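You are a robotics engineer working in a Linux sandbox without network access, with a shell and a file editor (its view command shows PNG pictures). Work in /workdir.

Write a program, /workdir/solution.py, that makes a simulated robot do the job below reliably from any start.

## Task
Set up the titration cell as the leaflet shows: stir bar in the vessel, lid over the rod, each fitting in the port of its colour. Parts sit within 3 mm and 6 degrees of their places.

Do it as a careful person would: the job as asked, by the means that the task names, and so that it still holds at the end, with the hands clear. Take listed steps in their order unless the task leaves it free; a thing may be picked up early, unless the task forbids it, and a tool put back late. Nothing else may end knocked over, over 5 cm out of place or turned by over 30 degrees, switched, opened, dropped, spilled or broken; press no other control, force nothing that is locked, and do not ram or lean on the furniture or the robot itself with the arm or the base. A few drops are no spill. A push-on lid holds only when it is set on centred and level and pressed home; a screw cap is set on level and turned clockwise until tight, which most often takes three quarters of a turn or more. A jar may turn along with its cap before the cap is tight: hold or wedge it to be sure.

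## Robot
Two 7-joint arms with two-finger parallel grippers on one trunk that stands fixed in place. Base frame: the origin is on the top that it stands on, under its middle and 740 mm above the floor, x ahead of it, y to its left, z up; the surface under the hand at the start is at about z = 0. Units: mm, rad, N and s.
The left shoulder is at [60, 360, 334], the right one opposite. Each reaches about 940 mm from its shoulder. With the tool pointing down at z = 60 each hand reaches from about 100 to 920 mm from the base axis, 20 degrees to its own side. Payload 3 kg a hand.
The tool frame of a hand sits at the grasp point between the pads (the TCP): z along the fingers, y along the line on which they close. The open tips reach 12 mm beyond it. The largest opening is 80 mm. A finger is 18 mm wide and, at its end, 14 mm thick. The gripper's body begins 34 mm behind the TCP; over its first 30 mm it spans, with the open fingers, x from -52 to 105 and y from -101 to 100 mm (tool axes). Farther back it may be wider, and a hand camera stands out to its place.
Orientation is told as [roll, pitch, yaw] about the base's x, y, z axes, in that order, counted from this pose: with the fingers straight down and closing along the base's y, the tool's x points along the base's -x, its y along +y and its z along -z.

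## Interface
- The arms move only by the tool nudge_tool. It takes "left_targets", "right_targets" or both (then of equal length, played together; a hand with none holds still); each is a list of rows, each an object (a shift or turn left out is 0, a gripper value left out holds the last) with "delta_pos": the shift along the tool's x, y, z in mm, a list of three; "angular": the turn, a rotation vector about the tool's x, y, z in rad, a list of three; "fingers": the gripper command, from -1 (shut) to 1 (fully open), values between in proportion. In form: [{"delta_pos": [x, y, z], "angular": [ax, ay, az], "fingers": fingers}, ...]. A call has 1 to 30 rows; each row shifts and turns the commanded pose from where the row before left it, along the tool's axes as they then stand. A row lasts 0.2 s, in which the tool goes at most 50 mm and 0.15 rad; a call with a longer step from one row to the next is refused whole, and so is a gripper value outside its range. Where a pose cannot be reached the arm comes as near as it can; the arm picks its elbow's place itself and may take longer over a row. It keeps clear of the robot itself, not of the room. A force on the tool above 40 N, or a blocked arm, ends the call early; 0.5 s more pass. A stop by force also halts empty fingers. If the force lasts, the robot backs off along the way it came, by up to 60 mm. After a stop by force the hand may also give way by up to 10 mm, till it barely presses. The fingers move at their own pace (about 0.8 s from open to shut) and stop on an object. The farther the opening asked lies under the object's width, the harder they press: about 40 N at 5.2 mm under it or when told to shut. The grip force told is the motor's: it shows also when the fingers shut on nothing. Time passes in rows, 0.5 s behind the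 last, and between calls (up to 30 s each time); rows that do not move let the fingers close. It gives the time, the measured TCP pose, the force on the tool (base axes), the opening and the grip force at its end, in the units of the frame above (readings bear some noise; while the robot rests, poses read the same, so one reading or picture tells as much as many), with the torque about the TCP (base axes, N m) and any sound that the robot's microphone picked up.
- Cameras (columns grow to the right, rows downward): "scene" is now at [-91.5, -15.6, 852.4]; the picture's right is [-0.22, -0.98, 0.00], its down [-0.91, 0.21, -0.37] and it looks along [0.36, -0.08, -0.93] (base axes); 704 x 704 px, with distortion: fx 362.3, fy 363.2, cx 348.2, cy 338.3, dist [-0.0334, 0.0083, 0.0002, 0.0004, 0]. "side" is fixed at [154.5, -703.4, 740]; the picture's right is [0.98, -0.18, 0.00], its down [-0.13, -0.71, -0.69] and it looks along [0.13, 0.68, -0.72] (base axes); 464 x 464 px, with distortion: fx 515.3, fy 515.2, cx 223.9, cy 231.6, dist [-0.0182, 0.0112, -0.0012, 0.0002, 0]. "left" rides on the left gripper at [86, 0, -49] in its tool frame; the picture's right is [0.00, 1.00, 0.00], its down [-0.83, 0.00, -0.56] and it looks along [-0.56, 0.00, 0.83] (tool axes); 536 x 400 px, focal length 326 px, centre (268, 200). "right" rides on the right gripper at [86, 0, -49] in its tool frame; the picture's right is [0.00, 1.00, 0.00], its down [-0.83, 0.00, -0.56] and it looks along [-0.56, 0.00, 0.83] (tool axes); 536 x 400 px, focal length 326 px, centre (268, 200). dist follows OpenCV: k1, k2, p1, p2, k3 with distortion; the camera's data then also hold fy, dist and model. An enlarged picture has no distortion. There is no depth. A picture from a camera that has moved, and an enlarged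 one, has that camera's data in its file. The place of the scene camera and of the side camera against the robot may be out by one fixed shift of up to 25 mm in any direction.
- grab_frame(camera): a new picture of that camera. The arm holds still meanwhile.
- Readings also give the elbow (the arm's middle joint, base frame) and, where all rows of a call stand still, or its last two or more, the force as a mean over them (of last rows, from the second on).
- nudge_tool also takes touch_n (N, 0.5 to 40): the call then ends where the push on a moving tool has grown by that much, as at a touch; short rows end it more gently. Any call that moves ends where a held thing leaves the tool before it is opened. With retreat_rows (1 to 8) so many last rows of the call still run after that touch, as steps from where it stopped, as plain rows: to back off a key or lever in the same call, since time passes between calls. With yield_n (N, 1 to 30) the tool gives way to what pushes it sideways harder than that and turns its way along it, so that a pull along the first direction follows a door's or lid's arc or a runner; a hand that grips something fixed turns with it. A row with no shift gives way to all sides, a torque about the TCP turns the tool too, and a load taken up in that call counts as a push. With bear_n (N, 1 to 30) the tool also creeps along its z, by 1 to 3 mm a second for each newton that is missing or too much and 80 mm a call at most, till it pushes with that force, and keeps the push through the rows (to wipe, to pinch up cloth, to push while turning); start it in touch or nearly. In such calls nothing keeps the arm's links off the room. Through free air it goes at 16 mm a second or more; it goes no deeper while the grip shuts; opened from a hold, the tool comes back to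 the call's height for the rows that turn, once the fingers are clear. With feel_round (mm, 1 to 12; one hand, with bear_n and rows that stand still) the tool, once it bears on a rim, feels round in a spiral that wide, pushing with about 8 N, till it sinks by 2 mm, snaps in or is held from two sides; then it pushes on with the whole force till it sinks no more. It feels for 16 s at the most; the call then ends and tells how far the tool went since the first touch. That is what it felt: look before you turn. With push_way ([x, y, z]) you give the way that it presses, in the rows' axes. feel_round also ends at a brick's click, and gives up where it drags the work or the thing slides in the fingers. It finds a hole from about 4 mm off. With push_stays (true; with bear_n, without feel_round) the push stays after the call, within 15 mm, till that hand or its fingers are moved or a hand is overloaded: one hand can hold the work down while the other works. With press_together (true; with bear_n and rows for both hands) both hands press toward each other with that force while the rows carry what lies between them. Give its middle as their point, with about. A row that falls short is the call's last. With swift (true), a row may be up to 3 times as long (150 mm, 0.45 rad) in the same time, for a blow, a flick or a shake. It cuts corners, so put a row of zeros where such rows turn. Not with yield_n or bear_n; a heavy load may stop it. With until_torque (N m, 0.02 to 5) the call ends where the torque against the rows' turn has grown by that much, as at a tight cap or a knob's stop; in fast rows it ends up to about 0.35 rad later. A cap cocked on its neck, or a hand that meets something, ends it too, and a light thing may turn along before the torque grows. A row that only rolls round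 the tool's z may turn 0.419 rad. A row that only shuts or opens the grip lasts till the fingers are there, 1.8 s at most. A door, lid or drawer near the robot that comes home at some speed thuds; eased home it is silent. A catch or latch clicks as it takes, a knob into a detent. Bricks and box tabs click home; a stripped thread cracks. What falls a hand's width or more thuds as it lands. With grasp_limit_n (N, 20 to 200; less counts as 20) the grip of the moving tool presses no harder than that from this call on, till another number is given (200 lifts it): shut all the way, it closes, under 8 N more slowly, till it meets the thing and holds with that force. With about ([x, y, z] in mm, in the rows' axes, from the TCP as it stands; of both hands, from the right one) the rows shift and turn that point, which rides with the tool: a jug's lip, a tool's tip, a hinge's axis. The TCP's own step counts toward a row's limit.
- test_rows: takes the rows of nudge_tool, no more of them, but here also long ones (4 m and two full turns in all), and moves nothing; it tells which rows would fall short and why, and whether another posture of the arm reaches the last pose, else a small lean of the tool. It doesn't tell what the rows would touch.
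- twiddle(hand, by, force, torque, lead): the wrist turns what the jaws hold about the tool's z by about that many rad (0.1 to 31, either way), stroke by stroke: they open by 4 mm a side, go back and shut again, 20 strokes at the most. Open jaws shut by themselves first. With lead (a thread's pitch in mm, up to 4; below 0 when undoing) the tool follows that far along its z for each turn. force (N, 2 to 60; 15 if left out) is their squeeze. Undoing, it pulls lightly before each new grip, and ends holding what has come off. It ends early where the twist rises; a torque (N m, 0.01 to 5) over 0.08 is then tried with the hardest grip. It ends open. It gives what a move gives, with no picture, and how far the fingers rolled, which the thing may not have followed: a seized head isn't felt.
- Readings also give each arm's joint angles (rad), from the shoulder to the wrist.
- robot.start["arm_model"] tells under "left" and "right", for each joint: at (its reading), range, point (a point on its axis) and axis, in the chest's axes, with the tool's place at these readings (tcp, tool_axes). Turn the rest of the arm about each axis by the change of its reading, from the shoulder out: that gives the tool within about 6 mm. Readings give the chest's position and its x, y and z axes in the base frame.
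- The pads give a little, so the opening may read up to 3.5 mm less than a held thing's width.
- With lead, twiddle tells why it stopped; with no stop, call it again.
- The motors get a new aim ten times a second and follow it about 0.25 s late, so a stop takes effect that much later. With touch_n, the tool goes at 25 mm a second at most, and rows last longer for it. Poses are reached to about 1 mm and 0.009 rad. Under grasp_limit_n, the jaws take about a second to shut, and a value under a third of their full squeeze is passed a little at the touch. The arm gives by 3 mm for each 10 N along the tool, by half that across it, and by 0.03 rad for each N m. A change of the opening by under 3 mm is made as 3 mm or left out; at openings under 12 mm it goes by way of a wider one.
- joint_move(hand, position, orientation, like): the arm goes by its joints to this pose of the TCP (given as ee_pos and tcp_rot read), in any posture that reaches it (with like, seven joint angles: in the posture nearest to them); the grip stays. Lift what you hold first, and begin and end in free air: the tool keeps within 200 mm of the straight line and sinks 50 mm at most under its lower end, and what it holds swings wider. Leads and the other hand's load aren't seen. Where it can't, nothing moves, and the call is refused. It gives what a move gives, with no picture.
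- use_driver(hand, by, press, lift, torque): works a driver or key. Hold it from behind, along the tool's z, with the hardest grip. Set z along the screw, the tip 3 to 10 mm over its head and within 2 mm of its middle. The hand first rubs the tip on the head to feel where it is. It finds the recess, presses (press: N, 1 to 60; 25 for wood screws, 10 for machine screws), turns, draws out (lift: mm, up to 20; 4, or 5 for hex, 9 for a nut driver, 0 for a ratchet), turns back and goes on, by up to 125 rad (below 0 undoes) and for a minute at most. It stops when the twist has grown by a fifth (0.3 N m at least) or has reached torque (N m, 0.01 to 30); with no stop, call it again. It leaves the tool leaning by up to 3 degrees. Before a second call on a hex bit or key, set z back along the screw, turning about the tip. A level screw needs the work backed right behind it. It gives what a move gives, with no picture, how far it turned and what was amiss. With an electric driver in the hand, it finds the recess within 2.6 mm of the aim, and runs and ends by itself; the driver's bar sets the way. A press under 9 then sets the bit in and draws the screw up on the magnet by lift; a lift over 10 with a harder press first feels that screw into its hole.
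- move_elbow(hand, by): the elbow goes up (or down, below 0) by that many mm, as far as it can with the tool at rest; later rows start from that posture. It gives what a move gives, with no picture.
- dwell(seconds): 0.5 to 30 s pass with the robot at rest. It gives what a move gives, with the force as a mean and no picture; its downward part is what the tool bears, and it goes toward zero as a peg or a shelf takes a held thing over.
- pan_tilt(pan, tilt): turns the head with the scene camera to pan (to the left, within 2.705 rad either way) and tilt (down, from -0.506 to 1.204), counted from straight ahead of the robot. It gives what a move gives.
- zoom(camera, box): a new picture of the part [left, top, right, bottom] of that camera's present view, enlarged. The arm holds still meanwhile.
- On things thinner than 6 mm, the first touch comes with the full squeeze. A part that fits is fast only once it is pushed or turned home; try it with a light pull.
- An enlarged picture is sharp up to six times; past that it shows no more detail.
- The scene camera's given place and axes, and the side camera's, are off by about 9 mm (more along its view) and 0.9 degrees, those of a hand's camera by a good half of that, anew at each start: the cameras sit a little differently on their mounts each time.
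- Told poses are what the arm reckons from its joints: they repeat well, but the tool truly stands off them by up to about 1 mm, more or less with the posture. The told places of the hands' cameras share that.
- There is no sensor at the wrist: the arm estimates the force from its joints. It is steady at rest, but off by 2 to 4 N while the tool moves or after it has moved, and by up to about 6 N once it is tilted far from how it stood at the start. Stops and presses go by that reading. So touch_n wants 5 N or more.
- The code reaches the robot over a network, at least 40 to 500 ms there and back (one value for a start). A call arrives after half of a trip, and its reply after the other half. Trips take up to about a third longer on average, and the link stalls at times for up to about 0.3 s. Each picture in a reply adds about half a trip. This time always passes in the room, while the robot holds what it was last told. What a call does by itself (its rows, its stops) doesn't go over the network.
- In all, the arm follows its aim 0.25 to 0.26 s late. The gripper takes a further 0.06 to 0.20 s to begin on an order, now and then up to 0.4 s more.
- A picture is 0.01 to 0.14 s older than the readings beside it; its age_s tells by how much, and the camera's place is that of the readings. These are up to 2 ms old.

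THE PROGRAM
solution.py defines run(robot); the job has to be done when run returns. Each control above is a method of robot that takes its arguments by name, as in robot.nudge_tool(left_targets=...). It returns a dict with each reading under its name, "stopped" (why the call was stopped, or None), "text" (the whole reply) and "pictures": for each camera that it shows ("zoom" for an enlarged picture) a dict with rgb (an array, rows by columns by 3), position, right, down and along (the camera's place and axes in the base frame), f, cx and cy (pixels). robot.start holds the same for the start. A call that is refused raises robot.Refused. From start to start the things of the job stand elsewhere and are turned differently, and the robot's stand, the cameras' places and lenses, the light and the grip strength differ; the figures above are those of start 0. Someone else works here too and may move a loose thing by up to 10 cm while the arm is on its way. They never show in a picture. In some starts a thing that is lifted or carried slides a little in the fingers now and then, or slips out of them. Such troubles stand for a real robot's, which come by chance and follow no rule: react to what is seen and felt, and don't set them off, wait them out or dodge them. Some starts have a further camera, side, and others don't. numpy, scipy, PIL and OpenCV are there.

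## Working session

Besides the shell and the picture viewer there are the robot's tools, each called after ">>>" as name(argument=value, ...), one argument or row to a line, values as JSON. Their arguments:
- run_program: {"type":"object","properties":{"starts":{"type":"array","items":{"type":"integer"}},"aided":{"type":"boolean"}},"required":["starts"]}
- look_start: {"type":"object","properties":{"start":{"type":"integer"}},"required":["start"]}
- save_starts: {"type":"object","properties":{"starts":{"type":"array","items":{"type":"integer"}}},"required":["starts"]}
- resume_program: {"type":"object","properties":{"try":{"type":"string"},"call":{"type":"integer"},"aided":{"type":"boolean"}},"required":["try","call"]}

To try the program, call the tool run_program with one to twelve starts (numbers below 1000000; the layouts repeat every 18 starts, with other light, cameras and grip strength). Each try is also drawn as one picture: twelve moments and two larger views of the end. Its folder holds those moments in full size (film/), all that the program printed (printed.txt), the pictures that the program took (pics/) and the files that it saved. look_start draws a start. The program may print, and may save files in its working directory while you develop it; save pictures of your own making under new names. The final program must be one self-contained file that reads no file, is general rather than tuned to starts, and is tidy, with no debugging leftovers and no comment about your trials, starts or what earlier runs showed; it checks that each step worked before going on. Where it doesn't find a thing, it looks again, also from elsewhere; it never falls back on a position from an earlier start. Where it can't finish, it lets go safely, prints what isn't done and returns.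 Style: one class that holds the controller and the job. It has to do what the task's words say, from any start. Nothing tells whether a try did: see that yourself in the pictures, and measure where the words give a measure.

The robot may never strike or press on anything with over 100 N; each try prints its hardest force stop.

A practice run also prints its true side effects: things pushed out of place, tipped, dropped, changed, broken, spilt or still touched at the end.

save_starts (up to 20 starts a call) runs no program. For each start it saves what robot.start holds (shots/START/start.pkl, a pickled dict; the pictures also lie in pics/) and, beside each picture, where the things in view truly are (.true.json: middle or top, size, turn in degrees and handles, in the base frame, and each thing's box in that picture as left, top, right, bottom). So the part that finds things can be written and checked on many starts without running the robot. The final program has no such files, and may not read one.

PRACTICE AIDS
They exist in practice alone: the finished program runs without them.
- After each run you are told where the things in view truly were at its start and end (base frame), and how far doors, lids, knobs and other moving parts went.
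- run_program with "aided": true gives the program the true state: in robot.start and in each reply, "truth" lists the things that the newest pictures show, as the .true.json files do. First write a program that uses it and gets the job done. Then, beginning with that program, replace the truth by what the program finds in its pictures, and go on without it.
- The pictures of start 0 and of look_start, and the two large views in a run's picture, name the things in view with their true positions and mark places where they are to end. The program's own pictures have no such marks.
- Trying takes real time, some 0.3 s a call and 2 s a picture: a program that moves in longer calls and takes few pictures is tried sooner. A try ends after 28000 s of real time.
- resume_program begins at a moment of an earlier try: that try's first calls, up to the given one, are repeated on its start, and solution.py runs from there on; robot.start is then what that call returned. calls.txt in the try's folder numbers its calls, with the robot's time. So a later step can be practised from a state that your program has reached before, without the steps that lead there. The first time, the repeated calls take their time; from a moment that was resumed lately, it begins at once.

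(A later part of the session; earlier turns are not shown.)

```bash
cd /workdir && cat src/a_head.py src/b_motion.py
```

```text
"""Sets up the titration cell in the order of its leaflet. Lengths are in mm, angles in rad."""
import contextlib
import itertools
from collections import namedtuple

import cv2
import numpy as np
from scipy.ndimage import gaussian_filter1d
from scipy.spatial.transform import Rotation

UP = np.array([0.0, 0.0, 1.0])
DOWN = np.diag([-1.0, 1.0, -1.0])
HANDS = ("left", "right")
THINGS = ("stand", "holder", "vessel", "stir bar", "lid")
MIRROR = {"left": -1, "right": 1}
LOW = np.array([-2.862, -1.728, -2.862, 0.105, -2.862, -0.576, -3.648])
HIGH = np.array([2.862, 1.728, 2.862, 3.037, 2.862, 3.124, 2.077])
PARKED = np.array([0.0, -0.3, 0.0, 1.2, 0.0, 2.45, 0.0])
LENS = np.array([86.0, 0.0, -49.0])
SIGHT = np.array([-0.562, 0.0, 0.827])
CRUISE = 200
TOUCH = 10
SHIFT = 3
TURN = np.radians(6)
POKER = "temperature probe"
GYRATION = 13.5
TILTS = (0.0, 0.25, -0.25, 0.5, -0.5, 0.75, -0.75)
RIGHTING_TILTS = (0.3, 0.45, 0.6, 0.75)

# Balls (x, y, z, radius) that cover each link, in the frames that links() returns.
LINK_BALLS = [np.array(balls, float) for balls in (
    [(0, -72, 0, 63), (0, 72, 0, 63)],
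    [(0, 0, 100, 65), (0, 0, 170, 65), (25, 0, 245, 65), (82, -55, 316, 60), (82, 55, 316, 60)],
    [(-60, 0, 70, 65), (-82, 0, 130, 62), (-82, 0, 195, 60)],
    [(0, side * y, z, r) for side in (-1, 1) for y, z, r in ((50, -130, 40), (72, -65, 36), (72, 0, 46))],
    [(0, 0, 0, 55), (-88, 0, -28, 53), (-88, 0, 15, 53), (-88, 0, 55, 54)],
)]
PALM_BALLS = np.array(
    [(x, y, -44, 10) for x in (-16, 0, 16) for y in np.linspace(-91, 91, 13)]
    + [(0, y, z, 29) for y in np.linspace(-76, 76, 6) for z in (-66, -86)]
    + [(-41, 0, -56, 11), (-30, 0, -72, 24), (45, 0, -80, 18), (72, 0, -74, 18), (-10, -62, -128, 32)]
    + [(x, y, z, 12) for x in (80, 94) for y in (-24, 0, 24) for z in (-52, -70)])

Pose = namedtuple("Pose", "p R")
# An upright box with rounded corners whose x faces lean inward by `taper` for each mm of height.
Solid = namedtuple("Solid", "pose half radius top taper", defaults=[0.0])
# A vertical way between a working pose and the posture `above` it.
Approach = namedtuple("Approach", "cost hand pose q above")
# How to take a part, and the free spot to bring it to if it cannot go straight to its seat.
Plan = namedtuple("Plan", "cost way grasp spot", defaults=[None])
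# A held part and its pose in the tool frame. It is not `firm` once it has swung or has nearly slid out.
Load = namedtuple("Load", "name pose firm", defaults=[True])
# Where a part belongs on the stand, the heights at which the finger tips may take it, its width there, how much wider
# they open, how far it reaches into its seat, balls that cover it, its top and a fitting's slot in the holder.
Part = namedtuple("Part", "seat tips width slack depth balls top slot", defaults=[None])
# A convex piece of a thing between two rings of points. `bore` is the share of its width that is hollow.
Slice = namedtuple("Slice", "colour rings bore")
View = namedtuple("View", "hand rgb lens f centre tool opening")
Match = namedtuple("Match", "support pose")
Push = namedtuple("Push", "gain start end way length effect")


def rz(a):
    c, s, o = np.cos(a), np.sin(a), np.zeros(np.shape(a))
    return np.stack([c, -s, o, s, c, o, o, o, o + 1], -1).reshape(np.shape(a) + (3, 3))


def ry(a):
    c, s, o = np.cos(a), np.sin(a), np.zeros(np.shape(a))
    return np.stack([c, o, s, o, o + 1, o, -s, o, c], -1).reshape(np.shape(a) + (3, 3))


def turn(vector):
    return Rotation.from_rotvec(vector).as_matrix()


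def turn_of(R):
    return Rotation.from_matrix(R).as_rotvec()


def upright(x, y, z=0.0, yaw=0.0):
    return Pose(np.array([x, y, z], float), rz(yaw))


def yaw_of(pose):
    return np.arctan2(pose.R[1, 0], pose.R[0, 0])


def chain(a, b):
    return Pose(a.p + a.R @ b.p, a.R @ b.R)


def inverse(a):
    return Pose(-a.R.T @ a.p, a.R.T)


def nudged(pose, change):
    return chain(pose, Pose(change[:3], turn(change[3:])))


def raised(pose, height):
    return Pose(pose.p + height * UP, pose.R)


def apart(a, b):
    return np.hypot(*(a.p - b.p)[:2])


def resting(name):
    return upright(0, 0, 5 * (name == "stir bar"))


def extent(name):
    """The lowest and the highest point of the vessel or a fitting along its axis."""
    return -PARTS[name].depth * (name in FITTINGS), PARTS[name].top


def fallen(name):
    """The pose of the vessel or a fitting that lies on its side, with its middle over the origin."""
    return Pose(np.array([-np.mean(extent(name)), 0, PARTS[name].width / 2]), ry(np.pi / 2))


def lies(pose):
    return abs(pose.R[2, 2]) < 0.6


def blind(tool):
    """Whether the hand's camera looks too flatly to place things by."""
    return tool.R[2] @ SIGHT > -0.3


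def levelled(pose):
    """The pose of a round part that lies on its side, rolled so that its y axis is level and its x axis down."""
    x, y, z = pose.R[:, 2]
    return Pose(pose.p, rz(np.arctan2(y, x)) @ ry(np.arccos(z)))


def fitting(slot, port, tips, width, depth, top, rest=121):
    seat = upright(25 * np.cos(np.radians(port)), 25 * np.sin(np.radians(port)), rest)
    return Part(seat, tips, width, 12, depth, [(0, 0, z, 8) for z in np.arange(8 - depth, top - 7, 12)], top, slot)


PARTS = {
    "vessel": Part(upright(0, 0, 24), (58,), 71, 9, 15,
                   [(*(rz(a) @ [22, 0, z]), 15) for a in np.arange(0, 6.2, 0.785) for z in (15, 45)], 85),
    "stir bar": Part(upright(0, 0, 33), (-2.7,), 9, 20, 16, [(-9, 0, 0, 6), (9, 0, 0, 6)], 5),
    "lid": Part(upright(0, 0, 102), (21,), 12, 14, 32,
                [(*(rz(a) @ [31, 0, 10]), 10) for a in np.arange(0, 6.2, 0.52)] + [(0, 58, 12, 13)], 37),
    "sleeve": fitting(-100, 90, (1.5,), 21, 12, 12),
    "stopper": fitting(-60, 306, (13, 22), 14.5, 19, 38),
    "temperature probe": fitting(20, 18, (18, 23), 14, 79, 50),
    "dosing tip": fitting(-20, 162, (13, 22), 14, 79, 46),
    "drying tube": fitting(100, 234, (33, 36), 15, 18, 56),
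    "electrode": fitting(60, 90, (13, 23), 15, 85, 48, rest=133),
}
FITTINGS = [name for name, part in PARTS.items() if part.slot is not None]
TRUNK = [Solid(upright(-200, 0), (237, 6), 8, 900, 0.25), Solid(upright(-15, 0), (0, 0), 60, 56)] + [
    solid for y in (-360, 360)
    for solid in (Solid(upright(27, y), (45, 11), 83, 149), Solid(upright(60, y), (0, 0), 62, 334))]
SHAPES = {
    "stand": [Solid(upright(0, 0), (0, 0), 42, 37), Solid(upright(0, 12.5), (60, 67.5), 0, 24),
              Solid(upright(0, 57), (0, 0), 5, 139)],
    "holder": [Solid(upright(0, 0, 0, np.pi / 2), (40, 125), 0, 98, 0.24)],
    "vessel": [Solid(upright(0, 0), (0, 0), 36, 85)],
    "lid": [Solid(upright(0, 0), (0, 0), 41, 19), Solid(upright(0, 50), (0, 0), 21, 19)],
    **{name: [Solid(upright(0, 0), (0, 0), PARTS[name].width / 2 + 0.5, PARTS[name].top)] for name in FITTINGS},
}

# A colour's tone: blue against red, green against both and brightness, in logarithms, counted from the table's.
TONE = np.array([[-1, -0.575, 0.167], [0, 1.15, 0.167], [1, -0.575, 0.167]])
COLOURS = {"table": (0, 0, 0), "white": (-0.35, 0.02, 0.22), "grey": (-0.25, -0.02, 0.02), "dark": (-0.3, 0, -0.35),
           "red": (-1.15, -0.42, -0.1), "green": (-0.17, 0.55, -0.07), "blue": (0.5, -0.02, -0.05),
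           "yellow": (-1.3, 0.4, 0.05), "purple": (-0.2, -0.48, -0.07), "unknown": (0, 0, 0)}
TONES = np.array(list(COLOURS.values()))
UNKNOWN = len(COLOURS) - 1
PORTS = {"purple": "sleeve", "red": "stopper", "yellow": "temperature probe", "blue": "dosing tip",
         "green": "drying tube"}
ROUND = rz((np.arange(40) + 0.5) * np.pi / 20)[:, :, 0]


def drum(colour, low, high, radius, at=(0, 0), half=(0, 0), bore=0.0, step=5):
    """Slices of an upright cylinder, or with `half` of a box with rounded corners."""
    rings = [[*at, z] + np.sign(ROUND) * [*half, 0] + radius * ROUND
             for z in np.linspace(low, high, int((high - low) / step) + 2)]
    return [Slice(list(COLOURS).index(colour), np.array(pair), bore) for pair in zip(rings, rings[1:])]


def patch(colour, z, radius, **shape):
    return drum(colour, z, z + 0.1, radius, **shape)


def reshaped(slices, change):
    return [piece._replace(rings=change(piece.rings)) for piece in slices]


def tent(rings):
    return np.dstack([rings[..., 0] * (1 - rings[..., 2] / 265), rings[..., 1:]])


def port_rings(width):
    return [piece for colour, name in PORTS.items() for piece in patch(
        colour, 19.1, width + 3.05 * (name == "sleeve"), at=PARTS[name].seat.p[:2])]


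PLUG = drum("white", -18.7, -13, 4.3) + drum("white", -13, -3, 5.5)
GLASS = drum("unknown", 0, 70, 36.5)
# How things look.
MODELS = {
    "leaflet": reshaped(drum("white", 0, 264, 0, half=(96.5, 210), step=30), tent),
    "stand": (drum("white", 4.5, 21.7, 5, (0, 12.5), (55, 62.5), step=30)
              + drum("grey", 24.6, 37.5, 42.05, bore=0.875, step=30) + drum("unknown", 24, 139, 5.5, (0, 57.5))),
    "holder": (drum("grey", 0, 7.7, 0, half=(124.5, 39.8), step=30) + drum("grey", 83, 98, 0, half=(125, 17.3), step=30)
               + [piece for x in (-120, 120) for piece in drum("grey", 7, 83, 0, (x, 0), (5, 17.3), step=90)]
               + [piece for name in FITTINGS for piece in patch(
                   "dark", 98, 9.8 if name == "sleeve" else 7.2, at=(PARTS[name].slot, 0))]),
    "vessel": (drum("white", 72.5, 85, 35.9, bore=1.0, step=30) + patch("dark", 85, 36, bore=0.93)
               + patch("unknown", 85.1, 31.5)),
    "wall": drum("dark", 1, 72.5, 36, step=15),
    "stir bar": drum("white", -2, 2, 4.2, half=(11, 0.9), step=30),
    "lid": (reshaped(drum("white", 1.5, 19.1, 41, step=30),
                     lambda rings: rings + (ROUND[:, 1:2] > 0.48) * ([0, 58, 0] - 28 * ROUND))
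            + port_rings(10.05) + drum("white", 19.1, 37, 6)
            + [piece._replace(colour=UNKNOWN) for piece in port_rings(6.7)]),
    "sleeve": (drum("white", -11.4, -3, 8.4) + drum("white", 0, 10.2, 11) + patch("dark", 10.2, 6.4)
               + drum("white", 10.4, 11.8, 11, bore=0.72)),
    "stopper": PLUG + drum("red", 0, 3.5, 7.5) + drum("red", 3.5, 21.6, 4.2) + drum("red", 21.6, 36.5, 7),
    "temperature probe": (PLUG + drum("unknown", -79, -19, 1.5) + drum("yellow", 0, 40.3, 7.3)
                          + drum("unknown", 40.3, 50, 4.5)),
    "dosing tip": PLUG + drum("white", -79, -19, 2) + drum("blue", 0, 35, 6.8) + drum("unknown", 35, 45.5, 2.5),
    "drying tube": PLUG + drum("green", 0, 8.3, 7.8) + drum("white", 8.3, 46.2, 7.8) + drum("green", 46.2, 54.5, 8),
    "electrode": drum("white", -81, -3, 6) + drum("purple", 0, 37, 7.8) + drum("unknown", 37, 48.5, 5.3),
}
# Loops of points whose colours give a thing away from almost any side.
PROBES = {
    "leaflet": (reshaped(patch("white", 15, 0, at=(-96, 0), half=(0, 195)), tent)
                + patch("table", 0, 0, at=(-112, 0), half=(0, 195))
                + [piece for y in (-1, 1) for colour, off in (("white", 198), ("table", 225))
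                   for piece in reshaped(patch(colour, 40, 0, at=(-96, y * off), half=(20, 0)), tent)]),
    "stand": (patch("white", 24, 0, at=(0, 12.5), half=(54, 61)) + patch("white", 24, 27) + patch("grey", 32, 39.5)
              + patch("table", 14, 0, at=(0, 12.5), half=(70, 78))),
    "holder": (patch("grey", 98, 0, half=(121, 13)) + patch("grey", 8, 0, half=(119, 34))
               + patch("table", 4, 0, half=(133, 48))),
    "vessel": patch("white", 79, 36) + patch("table", 79, 43) + patch("table", 79, 29),
    "stir bar": patch("white", 0, 1.5, half=(10, 0)) + patch("table", 0, 11, half=(10, 0)),
    "lid": port_rings(8.4) + patch("white", 19, 38) + patch("white", 19, 0, at=(0, 46), half=(13, 0)),
    "sleeve": patch("white", 9, 8.5) + patch("dark", 10, 2),
    "stopper": patch("red", 30, 3) + patch("red", 10, 2),
    "temperature probe": patch("yellow", 30, 4) + patch("yellow", 10, 4),
    "dosing tip": patch("blue", 26, 4) + patch("blue", 8, 4),
    "drying tube": patch("green", 51, 4) + patch("green", 4, 4),
    "electrode": patch("purple", 28, 4) + patch("purple", 8, 4),
}
# The same for parts that lie on their side, with their axis along x.
FALLEN_PROBES = {
    "vessel": [piece for y, z in 34 * ROUND[2::7, :2] for piece in patch("white", z, 1, at=(79, y))]
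    + patch("table", 0, 0, at=(96, 0), half=(0, 36)),
    "wall": patch("grey", 0, 0, at=(35, 0), half=(25, 25)) + patch("table", 0, 0, at=(42, 0), half=(54, 44))
    + patch("table", 0, 0, at=(42, 0), half=(58, 48)),
    "sleeve": patch("white", 0, 0, half=(9, 6)) + patch("white", 0, 0, at=(6, 0), half=(3, 9))
    + patch("table", 0, 0, half=(17, 16)) + patch("table", 0, 0, at=(-8, 0), half=(0, 13)),
    **{name: [probe._replace(rings=probe.rings @ ry(-np.pi / 2)) for probe in PROBES[name]]
       + patch("white", 0, 2, at=(-8, 0)) for name in FITTINGS[1:]},
}
# The share of its outline that a thing must show to be believed at a new place.
PROOF = {"leaflet": 0.33, "stand": 0.7, "holder": 0.75, "vessel": 0.5, "stir bar": 0.95, "lid": 0.88}


class Setback(Exception):
    """A step did not work and may be tried again."""


class TitrationCell:
    """Finds the parts with the cameras, plans the arms' moves and assembles the cell."""

    def __init__(self, robot):
        self.robot = robot
        self.reading = robot.start
        self.random = np.random.default_rng(0)
        self.offset = {hand: np.zeros(3) for hand in HANDS}
        self.aim = {hand: self.measured(hand) for hand in HANDS}
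        self.trail = {hand: [] for hand in HANDS}
        self.load = dict.fromkeys(HANDS)
        self.mount = {hand: np.zeros(6) for hand in HANDS}
        self.walls = np.array([660.0, 520.0])
        self.leaflets = [upright(600, y) for y in (-420, 0, 420)]
        self.at = {}
        self.overviews = []
        self.lean = {}
        self.handled = set()
        self.loose = set()
        self.vouched = set()
        self.done = []
        self.doubts = {}
        self.refused = []
        self.missed = []
        self.bar = None

    # ---------------------------------------------------------------- kinematics

    def shoulder(self, hand):
        return np.array([60.0, -360.0 * MIRROR[hand], 334.0]) + self.offset[hand]

    def links(self, hand, q):
        """Poses of shoulder, upper arm, elbow, forearm, wrist and tool for each row of joint angles."""
        s = MIRROR[hand]
        q = np.atleast_2d(q) * [s, 1, s, 1, s, 1, s]
        R1 = rz(q[:, 0])
        R3 = R1 @ ry(q[:, 1]) @ rz(q[:, 2])
        R4 = R3 @ ry(q[:, 3])
        R5 = R4 @ rz(q[:, 4])
        R6 = R5 @ ry(q[:, 5])
        shoulder = np.tile(self.shoulder(hand), (len(q), 1))
        elbow = shoulder + R3 @ [82.5, 0, 316]
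        wrist = elbow + R4 @ [-82.5, 0, 384]
        return [Pose(shoulder, R1), Pose(shoulder, R3), Pose(elbow, R4), Pose(wrist, R5), Pose(wrist, R6),
                Pose(wrist + R6 @ [-88, 0, 207], R6 @ rz(q[:, 6]))]

    def tool_at(self, hand, q):
        tool = self.links(hand, q)[-1]
        return Pose(tool.p[0], tool.R[0])

    def postures(self, hand, pose):
< truncated lines 323-346 >
...& (q < HIGH - 0.05)).all(1) & (np.abs(q[:, 0] + q[:, 2]) < 3.2)]

    def follow(self, hand, q, pose):
        """The posture with the least joint motion from q to a nearby pose, or None."""
        s = MIRROR[hand]
        for _ in range(5):
            l1, l3, l4, l5, l6, tool = (Pose(link.p[0], link.R[0]) for link in self.links(hand, q))
            error = np.r_[(pose.p - tool.p) / 300, turn_of(pose.R @ tool.R.T)]
            if np.abs(error).max() < 1e-3:
                return q if ((q > LOW + 0.03) & (q < HIGH - 0.03)).all() else None
            axes = np.array([s * UP, l1.R[:, 1], s * l3.R[:, 2], l4.R[:, 1], s * l5.R[:, 2], l6.R[:, 1],
                             s * tool.R[:, 2]])
            levers = tool.p - np.array([l1.p, l1.p, l1.p, l4.p, l5.p, l5.p, tool.p])
            J = np.c_[np.cross(axes, levers) / 300, axes].T
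            q = q + J.T @ np.linalg.solve(J @ J.T + 1e-4 * np.eye(6), error)
        return None

    # ---------------------------------------------------------------- clearances

    @staticmethod
    def placed(frame, balls):
        centres = frame.p[:, None] + balls[:, :3] @ frame.R.transpose(0, 2, 1)
        return np.concatenate([centres, np.broadcast_to(balls[:, 3:], centres.shape[:2] + (1,))], -1)

    @staticmethod
    def gap_to_solids(balls, solids):
        gap = np.full(len(balls), 1000.0)
        for solid in solids:
            local = (balls[..., :3] - solid.pose.p) @ solid.pose.R
            u = np.abs(local[..., 0]) - solid.half[0] + solid.taper * np.minimum(local[..., 2], solid.top)
            u, v = u / np.hypot(1, solid.taper), np.abs(local[..., 1]) - solid.half[1]
            side = np.hypot(np.maximum(u, 0), np.maximum(v, 0)) + np.minimum(np.maximum(u, v), 0) - solid.radius
            top = local[..., 2] - solid.top
            away = np.hypot(np.maximum(side, 0), np.maximum(top, 0)) + np.minimum(np.maximum(side, top), 0)
            gap = np.minimum(gap, (away - balls[..., 3]).min(1))
        return gap

    @staticmethod
    def gap_to_balls(a, b):
        square = ((a[..., :3] ** 2).sum(-1)[..., None] + (b[..., :3] ** 2).sum(-1)[:, None]
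                  - 2 * a[..., :3] @ b[..., :3].transpose(0, 2, 1))
        return (np.sqrt(np.maximum(square, 0)) - a[..., 3:] - b[:, None, :, 3]).min((1, 2))

    def gap_to_walls(self, balls):
        return ((self.walls - balls[..., :2]).min(-1) - balls[..., 3]).min(1)

    def tip_balls(self, opening, load=None):
        """The fingers at this opening and what they hold, in the tool frame."""
        fingers = np.array([(x, side * (opening / 2 + y), z, r) for side in (-1, 1) for x in (-3, 3)
                            for y, z, r in ((7, 5, 7), (8, -5, 8), (14, -15, 8), (19, -26, 9))])
        if load is None:
            return fingers
        balls = np.array(PARTS[load.name].balls, float)
        return np.r_[fingers, np.c_[load.pose.p + balls[:, :3] @ load.pose.R.T, balls[:, 3]]]

    def arm_balls(self, hand, q):
        frames = self.links(hand, q)
        return [self.placed(frame, balls) for frame, balls in zip(frames, LINK_BALLS + [PALM_BALLS])], frames[-1]

    def slot(self, name):
        return chain(self.at["holder"], upright(PARTS[name].slot, 0, 98))

    def seat(self, name):
        return chain(self.at["stand"], PARTS[name].seat)

    def whereabouts(self, name):
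        """Where a thing was last seen or put, or None."""
        if any(load and load.name == name for load in self.load.values()):
            return None
        if name in self.done:
            return self.seat(name)
        if name in FITTINGS and name not in self.loose:
            return chain(self.slot(name), self.lean.get(name, upright(0, 0))) if "holder" in self.at else None
        return self.at.get(name)

    def solids(self, skip=()):
        solids = [Solid(pose, (97, 210), 8, 270, 0.364) for pose in self.leaflets]
        if "lid" in self.done:
            solids.append(Solid(self.seat("lid"), (0, 0), 6, PARTS["lid"].top))
        for name, shapes in SHAPES.items():
            pose = self.whereabouts(name)
            if pose is None or name in skip:
                continue
            if lies(pose):
                low, high = pose.p + np.outer(extent(name), pose.R[:, 2])
                middle = upright(*(low + high)[:2] / 2, 0, np.arctan2(*(high - low)[1::-1]))
                radius = PARTS[name].width / 2 + 0.5
                solids.append(Solid(middle, (np.ptp(extent(name)) / 2, radius), 0, max(low[2], high[2]) + radius))
            else:
                solids += [solid._replace(pose=chain(pose, solid.pose)) for solid in shapes]
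        return solids

    def hand_gaps(self, tool, tips, skip=()):
        """Clearance of the hand from the room and from the robot's fixed parts. The fingers may near `skip`."""
        palm, ends = self.placed(tool, PALM_BALLS), self.placed(tool, tips)
        both = np.concatenate([palm, ends], 1)
        room = np.min([self.gap_to_solids(palm, self.solids()), self.gap_to_solids(ends, self.solids(skip)),
                       self.gap_to_walls(both), (palm[..., 2] - palm[..., 3]).min(1)], 0)
        return room, self.gap_to_solids(both, TRUNK), both

    def gaps(self, hand, q, tips, skip=(), other_q=PARKED):
        """For each posture: clearance from the room, clearance from the robot, height of the hand's lowest point."""
        parts, tool = self.arm_balls(hand, q)
        room, own, whole_hand = self.hand_gaps(tool, tips, skip)
        arm, outer = np.concatenate(parts[1:5], 1), np.concatenate(parts[3:5] + [whole_hand], 1)
        other = HANDS[hand == "left"]
        other_parts, other_tool = self.arm_balls(other, other_q)
        other_hand = self.placed(other_tool, np.array([(20, y, -55, 115) for y in (-40, 40)]))
        other_arm = np.concatenate(other_parts[:5] + [other_hand], 1)
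        room = np.min([room, self.gap_to_solids(arm, self.solids()) - 10, self.gap_to_walls(arm) - 10,
                       (arm[..., 2] - arm[..., 3]).min(1) - 40], 0)
        own = np.min([own, self.gap_to_solids(np.concatenate(parts[3:5], 1), TRUNK),
                      self.gap_to_solids(arm, TRUNK[:1]),
                      self.gap_to_balls(outer, np.concatenate([parts[0], parts[1][:, :2]], 1)),
                      self.gap_to_balls(np.concatenate([arm, whole_hand], 1), other_arm) - 8,
                      self.gap_to_balls(parts[3], other_arm) - 24], 0)
        return room, own, (whole_hand[..., 2] - whole_hand[..., 3]).min(1)

    # ---------------------------------------------------------------- planning

    @staticmethod
    def crowding(room, own):
        """Cost of small clearances, infinite where they are too small."""
        cost = (2 * np.clip(1 - room / 30, 0, None) ** 2 + np.clip(7 - room, 0, None)
                + 4 * np.clip((26 - own) / 20, 0, None) ** 2)
        return np.where((room < 2) | (own < -8), np.inf, cost)

    def approach(self, hand, pose, tips, skip=(), lift=0):
        """The best way to bring the tool down to the pose from at least `lift` above it, or None."""
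        if any(h == hand and np.linalg.norm(pose.p - no.p) < 15 and np.linalg.norm(pose.R - no.R) < 0.45
               for h, no in self.refused):
            return None
        if np.isinf(self.crowding(*self.hand_gaps(Pose(pose.p[None], pose.R[None]), tips, skip)[:2])):
            return None
        q = self.postures(hand, pose)
        margin = np.minimum(q - LOW, HIGH - q)
        cost = (q ** 2) @ [0.05, 0, 0.4, 0, 0.25, 0, 0] + (np.clip(0.35 - margin, 0, None) ** 2).sum(1) * 12
        cost += 3 * np.clip(1.1 - q[:, 3], 0, None)
        order = np.argsort(cost)
        order = order[::len(order) // 40 + 1]
        if not len(order):
            return None
        room, own, lowest = self.gaps(hand, q[order], tips, skip)
        cost = cost[order] + self.crowding(room, own)
        heights = np.arange(20, max(lift, CRUISE - lowest[0]) + 20, 20)
        for i in np.argsort(cost)[:3]:
            if np.isinf(cost[i]):
                break
            way = [q[order[i]]]
            for height in heights:
                step = self.follow(hand, way[-1], raised(pose, height))
                if step is None or np.abs(step - way[-1]).max() > 0.35:
                    break
                way.append(step)
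            crowded = self.crowding(*self.gaps(hand, np.array(way), tips, skip)[:2])
            free = np.argmax(np.r_[crowded > crowded[0] + 2, True]) - 1
            if 20 * free >= lift:
                return Approach(cost[i] + crowded[free] + 0.3 * (len(heights) - free), hand, pose, way[0], way[free])
        return None

    def route(self, hand, goal, clearance):
        """Postures between which the arm can move in straight joint motions to the goal, or None."""
        tips = self.tip_balls(self.reading[hand + "_opening"], self.load[hand])
        start, other_q = self.joints(hand), self.joints(HANDS[hand == "left"])
        ends = np.array([start, goal])

        def margins(q):
            return np.array([*self.gaps(hand, q, tips, other_q=other_q), -self.links(hand, q)[-1].R[:, 2, 2]])

        usual = np.array([clearance, clearance, CRUISE - 12, min(0.65, margins(ends)[3].min() - 0.05)])[:, None]
        lacking = np.maximum(usual - margins(ends) + np.array([3, 3, 8, 0.05])[:, None], 0)

        def free_part(a, b):
            """The free beginning of the straight motion from a to b, and whether that is all of it."""
            q = np.linspace(a, b, int(np.linalg.norm(b - a) / 0.05) + 2)
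            near = np.clip(1.3 - 1.5 * np.abs(q[:, None] - ends).max(-1), 0, 1)
            good = (margins(q) > usual - (near * lacking[:, None]).max(-1)).all(0)
            return q[:np.argmin(np.r_[good, False])], good.all()

        def grow(tree, target):
            branch = min(tree, key=lambda nodes: np.linalg.norm(nodes[-1] - target))
            q, whole = free_part(branch[-1], target)
            if whole or len(q) > 4:
                tree.append(branch + [target if whole else q[-3]])
            return whole

        def shortened(path):
            kept = path[:1]
            while len(path) > 1:
                path = path[next(i for i in range(len(path) - 1, 0, -1)
                                 if i == 1 or free_part(path[0], path[i])[1]):]
                kept.append(path[0])
            return kept

        if free_part(start, goal)[1]:
            return [start, goal]
        found, trees = [], [[[start]], [[goal]]]
        for node in self.trail[hand][:-6:-1]:
            grow(trees[0], node)
        for i in range(600):
            target = start + self.random.uniform(-0.1, 1.1) * (goal - start)
            target[1:6] += self.random.uniform(0, 0.5) * (PARKED - target)[1:6]
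            target += self.random.normal(size=7) * self.random.uniform(0, 0.3 + i / 500)
            grow(trees[i % 2], np.clip(target, LOW + 0.1, HIGH - 0.1))
            if grow(trees[1 - i % 2], trees[i % 2][-1][-1]):
                found.append(shortened(trees[0][-1] + trees[1][-1][-2::-1]))
                trees = [[[start]], [[goal]]]
            if found and (len(found) == 5 or i > 150):
                return min(found, key=lambda path: (np.linalg.norm(np.diff(path, axis=0), axis=1) + 0.4).sum())
        return None

    # ---------------------------------------------------------------- moving

    def joints(self, hand):
        return np.array(self.reading[hand + "_joint angles"], float)

    def measured(self, hand):
        return Pose(self.reading[hand + "_ee_pos"] + self.offset[hand],
                    Rotation.from_euler("xyz", self.reading[hand + "_tcp_rot"]).as_matrix() @ DOWN)

    def travel(self, hand, goal):
        """Moves the arm through free air to a posture."""
        if np.abs(goal - self.joints(hand)).max() < 0.02:
            return
        nodes = self.route(hand, goal, 24) or self.route(hand, goal, 10)
        if not nodes:
            raise Setback(f"the {hand} arm finds no free way")
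        while len(nodes) > 1:
            path = self.links(hand, np.linspace(nodes[0], nodes[1], 11))[-1].p
            bow = np.linalg.norm(path - np.linspace(path[0], path[-1], 11), axis=1).max()
            if bow > 120 or path[:, 2].min() < path[[0, -1], 2].min() - 30:
                nodes.insert(1, (nodes[0] + nodes[1]) / 2)
                continue
            self.trail[hand].append(nodes[0])
            leg = np.linspace(nodes.pop(0), nodes[0], 7)
            pose = self.tool_at(hand, nodes[0])
            try:
                self.reading = self.robot.joint_move(
                    hand=hand, position=(pose.p - self.offset[hand]).tolist(), like=nodes[0].tolist(),
                    orientation=Rotation.from_matrix(pose.R @ DOWN).as_euler("xyz").tolist())
                arrived = not self.reading["stopped"]
                self.aim[hand] = pose if arrived else self.measured(hand)
            except self.robot.Refused:
                arrived = all(self.slide(hand, self.tool_at(hand, q)) for q in leg[1:])
            self.check_grip(hand)
            if not arrived:
                raise Setback(f"the {hand} arm was stopped on its way")

    def rows(self, hand, pose, step):
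        start = self.aim[hand]
        shift, spin = pose.p - start.p, turn_of(start.R.T @ pose.R)
        n = int(np.clip(np.ceil(max(np.linalg.norm(shift) / step, np.linalg.norm(spin) / 0.1)), 1, 30))
        return [{"delta_pos": (shift / n @ start.R @ turn(spin * i / n)).tolist(), "angular": (spin / n).tolist()}
                for i in range(n)]

    def slide(self, hand, pose, step=25, **guard):
        """Moves the tool in a straight line. Tells whether it got there without being stopped."""
        start = self.aim[hand]
        self.reading = self.robot.nudge_tool(**{hand + "_targets": self.rows(hand, pose, step)}, **guard)
        now, stopped = self.measured(hand), self.reading["stopped"]
        arrived = not stopped and "out of reach" not in self.reading["text"] and np.linalg.norm(now.p - pose.p) < 5
        if stopped and "row's line" in stopped:
            way = pose.p - start.p
            part = np.clip((now.p - start.p) @ way / (way @ way + 1e-9), 0, 1)
            self.aim[hand] = Pose(start.p + part * way, start.R @ turn(part * turn_of(start.R.T @ pose.R)))
        else:
            self.aim[hand] = pose if arrived else now
        return arrived

    def set_fingers(self, hand, opening):
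        self.reading = self.robot.nudge_tool(**{hand + "_targets": [{"fingers": min(opening / 40 - 1, 1.0)}]})
        if self.reading["stopped"]:
            self.aim[hand] = self.measured(hand)
        return self.reading[hand + "_opening"]

    def check_grip(self, hand):
        if self.load[hand] and self.reading[hand + "_opening"] < 3:
            name, self.load[hand] = self.load[hand].name, None
            raise Setback(f"the {name} slipped out of the fingers")

    def reach(self, hand, q):
        self.travel(HANDS[hand == "left"], PARKED)
        self.travel(hand, q)
```

```bash
cd /workdir && cat src/c_plan.py
```

```text
    # ---------------------------------------------------------------- choosing grasps

    @staticmethod
    def turned(pose, count=24):
        return [Pose(pose.p, pose.R @ rz(2 * np.pi * i / count)) for i in range(count)]

    def grasps(self, name, pose, tilt):
        """Tool poses in the part's frame, leaning by `tilt` about the line on which the fingers close. Over a part
        that lies on its side the hand leans toward its top, and the fingers end just above the table."""
        part, cos, sin = PARTS[name], np.cos(tilt), abs(np.sin(tilt))
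        if lies(pose):
            tcp = np.array([min(part.width / 2 - 1.2, 8) - 12 * cos - 9 * sin, 0, part.tips[0] + 9 * cos + 12 * sin])
            return self.turned(Pose(tcp, ry(tilt - np.pi / 2) @ DOWN), 2)
        R = ry(tilt) @ DOWN
        return [chain(place, Pose(-8 * R[:, 2], R)) for tips in part.tips
                for place in self.turned(upright(0, 0, tips + 9 * sin + 4 * cos), 4 if name == "stir bar" else 24)]

    @staticmethod
    def by_its_ends(name, grasp):
        return name == "stir bar" and abs(grasp.R[0, 1]) > 0.7

    def opening(self, name, grasp, slack=0):
        """The width of the part between the fingers, plus some slack."""
        return min(80, (29 if self.by_its_ends(name, grasp) else PARTS[name].width) + slack)

    def goals(self, name, grasp):
        """The poses in which the part may be let go. The fingers cannot follow the stir bar down into the vessel."""
        if name == "stir bar":
            return self.turned(raised(self.seat(name), 81 if self.by_its_ends(name, grasp) else 68), 2)
        return self.turned(self.seat(name), 1 if name == "lid" else 24)

    def homes(self, name):
        """The poses in which a part can be set aside: in its slot, or upright on the table."""
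        if name in FITTINGS:
            return self.turned(self.slot(name))
        return [pose for spot in self.free_spots(45)[:3] for pose in self.turned(chain(spot, resting(name)), 12)]

    def ways_down(self, hand, name, grasp, goals, known):
        """Approaches that set the part, held by this grasp, at one of the goals; the best first."""
        tips = self.tip_balls(self.opening(name, grasp, 8))
        skip = {name, "lid", "holder"} | ({"vessel"} if name == "stir bar" else set())
        ways = []
        for goal in goals:
            pose = chain(goal, grasp)
            key = (hand, *np.round(np.r_[pose.p, 50 * pose.R[:, 0]] + 0.123))
            if key not in known:
                known[key] = self.approach(hand, pose, tips, skip, PARTS[name].depth + 25)
            ways.append(known[key])
        return sorted(filter(None, ways), key=lambda way: way.cost)

    def way_to_take(self, hand, name, pose, grasp):
        tips = self.tip_balls(self.opening(name, grasp, PARTS[name].slack))
        skip = {name, "holder"} if name in FITTINGS and not lies(pose) else {name}
        way = self.approach(hand, chain(pose, grasp), tips, skip, max(60, PARTS[name].depth + 25))
        shaky = (7 * self.by_its_ends(name, grasp) + 1.5 * (name == "lid") * grasp.R[0, 1] ** 2
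                 + 0.45 * (grasp.p[2] - PARTS[name].tips[0] - 12) + 5 * (name in FITTINGS and blind(grasp)))
        return way and way._replace(cost=way.cost + shaky)

    def direct_plan(self, name, pose, tilts, homes=None):
        """The cheapest plan that takes the part from the pose to its seat, or to one of the homes given, or None."""
        plans, known = [], {}
        for tilt in tilts:
            if plans and min(plan.cost for plan in plans) < 7 + 12 * abs(tilt):
                break
            for hand, grasp in itertools.product(HANDS, self.grasps(name, pose, tilt)):
                take = self.way_to_take(hand, name, pose, grasp)
                down = take and self.ways_down(hand, name, grasp, homes or self.goals(name, grasp), known)
                if down:
                    cost = take.cost + down[0].cost + 0.15 * np.abs(take.above - self.joints(hand)).sum()
                    plans.append(Plan(cost + 12 * abs(tilt), take, grasp, homes and chain(down[0].pose, inverse(grasp))))
        return min(plans, key=lambda plan: plan.cost, default=None)

    def righting_plan(self, name, pose):
        """A plan that sets a fallen part upright to be taken afresh, or else brings it straight to its seat."""
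        return (self.direct_plan(name, pose, RIGHTING_TILTS, self.homes(name))
                or self.direct_plan(name, pose, RIGHTING_TILTS))

    def free_spots(self, radius):
        """Empty places on the table, the handiest first."""
        spots = np.array([(x, y, 5.0, 0) for x in range(160, 500, 40) for y in range(-160, 660, 40)])[:, None]
        others = [Solid(other, (0, 0), 20, 50) for other in self.at.values()]
        room = np.minimum.reduce([self.gap_to_solids(spots, self.solids() + others), self.gap_to_walls(spots) - 30,
                                  self.gap_to_solids(spots, TRUNK) - 110])
        merit = np.minimum(room, 90) - 0.1 * np.linalg.norm(spots[:, 0, :3] - self.at["stand"].p, axis=1)
        chosen = []
        for i in np.argsort(-merit):
            spot = upright(*spots[i, 0, :2])
            if room[i] > radius and all(apart(spot, other) > 70 for other in chosen) and self.is_bare(spot):
                chosen.append(spot)
        return chosen[:8]

    def relay_plan(self, name, pose):
        """A plan that only brings the part to a free spot from which it can go on, or None."""
        takes = []
        for tilt in (0.0, *RIGHTING_TILTS) if lies(pose) else TILTS:
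            if takes and min(take.cost for take in takes) < 3 + 4 * abs(tilt):
                break
            skews = (0, 0.3, -0.3) if name == "stir bar" and not tilt else (0,)
            for hand, grasp, skew in itertools.product(HANDS, self.grasps(name, pose, tilt), skews):
                if not (skew and self.by_its_ends(name, grasp)):
                    way = self.way_to_take(hand, name, chain(pose, upright(0, 0, 0, skew)), grasp)
                    takes += [Plan(way.cost + 4 * abs(tilt) + 4 * abs(skew), way, grasp)] if way else []
        rest, radius, cheap = (fallen(name), 70, 18) if lies(pose) else (resting(name), 45, 8)
        plans = []
        for take in sorted(takes, key=lambda take: take.cost)[:3]:
            for spot in self.free_spots(radius):
                places = [chain(place, rest) for place in self.turned(spot)]
                for down in self.ways_down(take.way.hand, name, take.grasp, places, {})[:12:3]:
                    place = chain(down.pose, inverse(take.grasp))
                    onward = self.righting_plan(name, place) if lies(pose) else self.direct_plan(name, place, TILTS[:1])
                    if onward and onward.cost < cheap + 5:
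                        plans.append(take._replace(cost=take.cost + 8 + onward.cost, spot=place))
                        if onward.cost < cheap or len(plans) > 8:
                            return min(plans, key=lambda plan: plan.cost)
        return min(plans, key=lambda plan: plan.cost, default=None)

    def plan(self, name):
        pose = self.whereabouts(name)
        if lies(pose):
            plans = [self.righting_plan(name, pose) or self.relay_plan(name, pose)]
        else:
            plans = [self.direct_plan(name, pose, TILTS[:{"stir bar": 1, "lid": 3}.get(name, 5)])]
            if name not in FITTINGS and (plans[0] is None or plans[0].cost > 13):
                plans.append(self.relay_plan(name, pose))
            if not any(plans) and name != "stir bar":
                plans.append(self.direct_plan(name, pose, TILTS))
        if not any(plans):
            raise Setback(f"no arm can take the {name}")
        return min(filter(None, plans), key=lambda plan: plan.cost)

    def viewpoints(self, hands, point, distance, tilts=(0.0,)):
        """Approaches from which a hand's camera looks at the point, the best first."""
        ways = []
        for hand, tilt, yaw in itertools.product(hands, tilts, np.arange(12) * np.pi / 6):
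            R = rz(yaw) @ ry(tilt) @ DOWN
            lens = point - distance * R @ SIGHT
            ray = np.c_[np.linspace(point + 0.15 * (lens - point), lens, 12), np.full(12, 25)][None]
            if self.gap_to_solids(ray, TRUNK + self.solids(SHAPES))[0] < 0:
                continue
            way = self.approach(hand, Pose(lens - R @ LENS, R), self.tip_balls(80))
            if way and way.cost < 5 and self.gap_to_balls(
                    ray, np.concatenate(self.arm_balls(hand, way.q)[0][:3], 1))[0] > 0:
                ways.append(way)
        return sorted(ways, key=lambda way: way.cost + 0.3 * np.abs(way.q - self.joints(way.hand)).sum())
```

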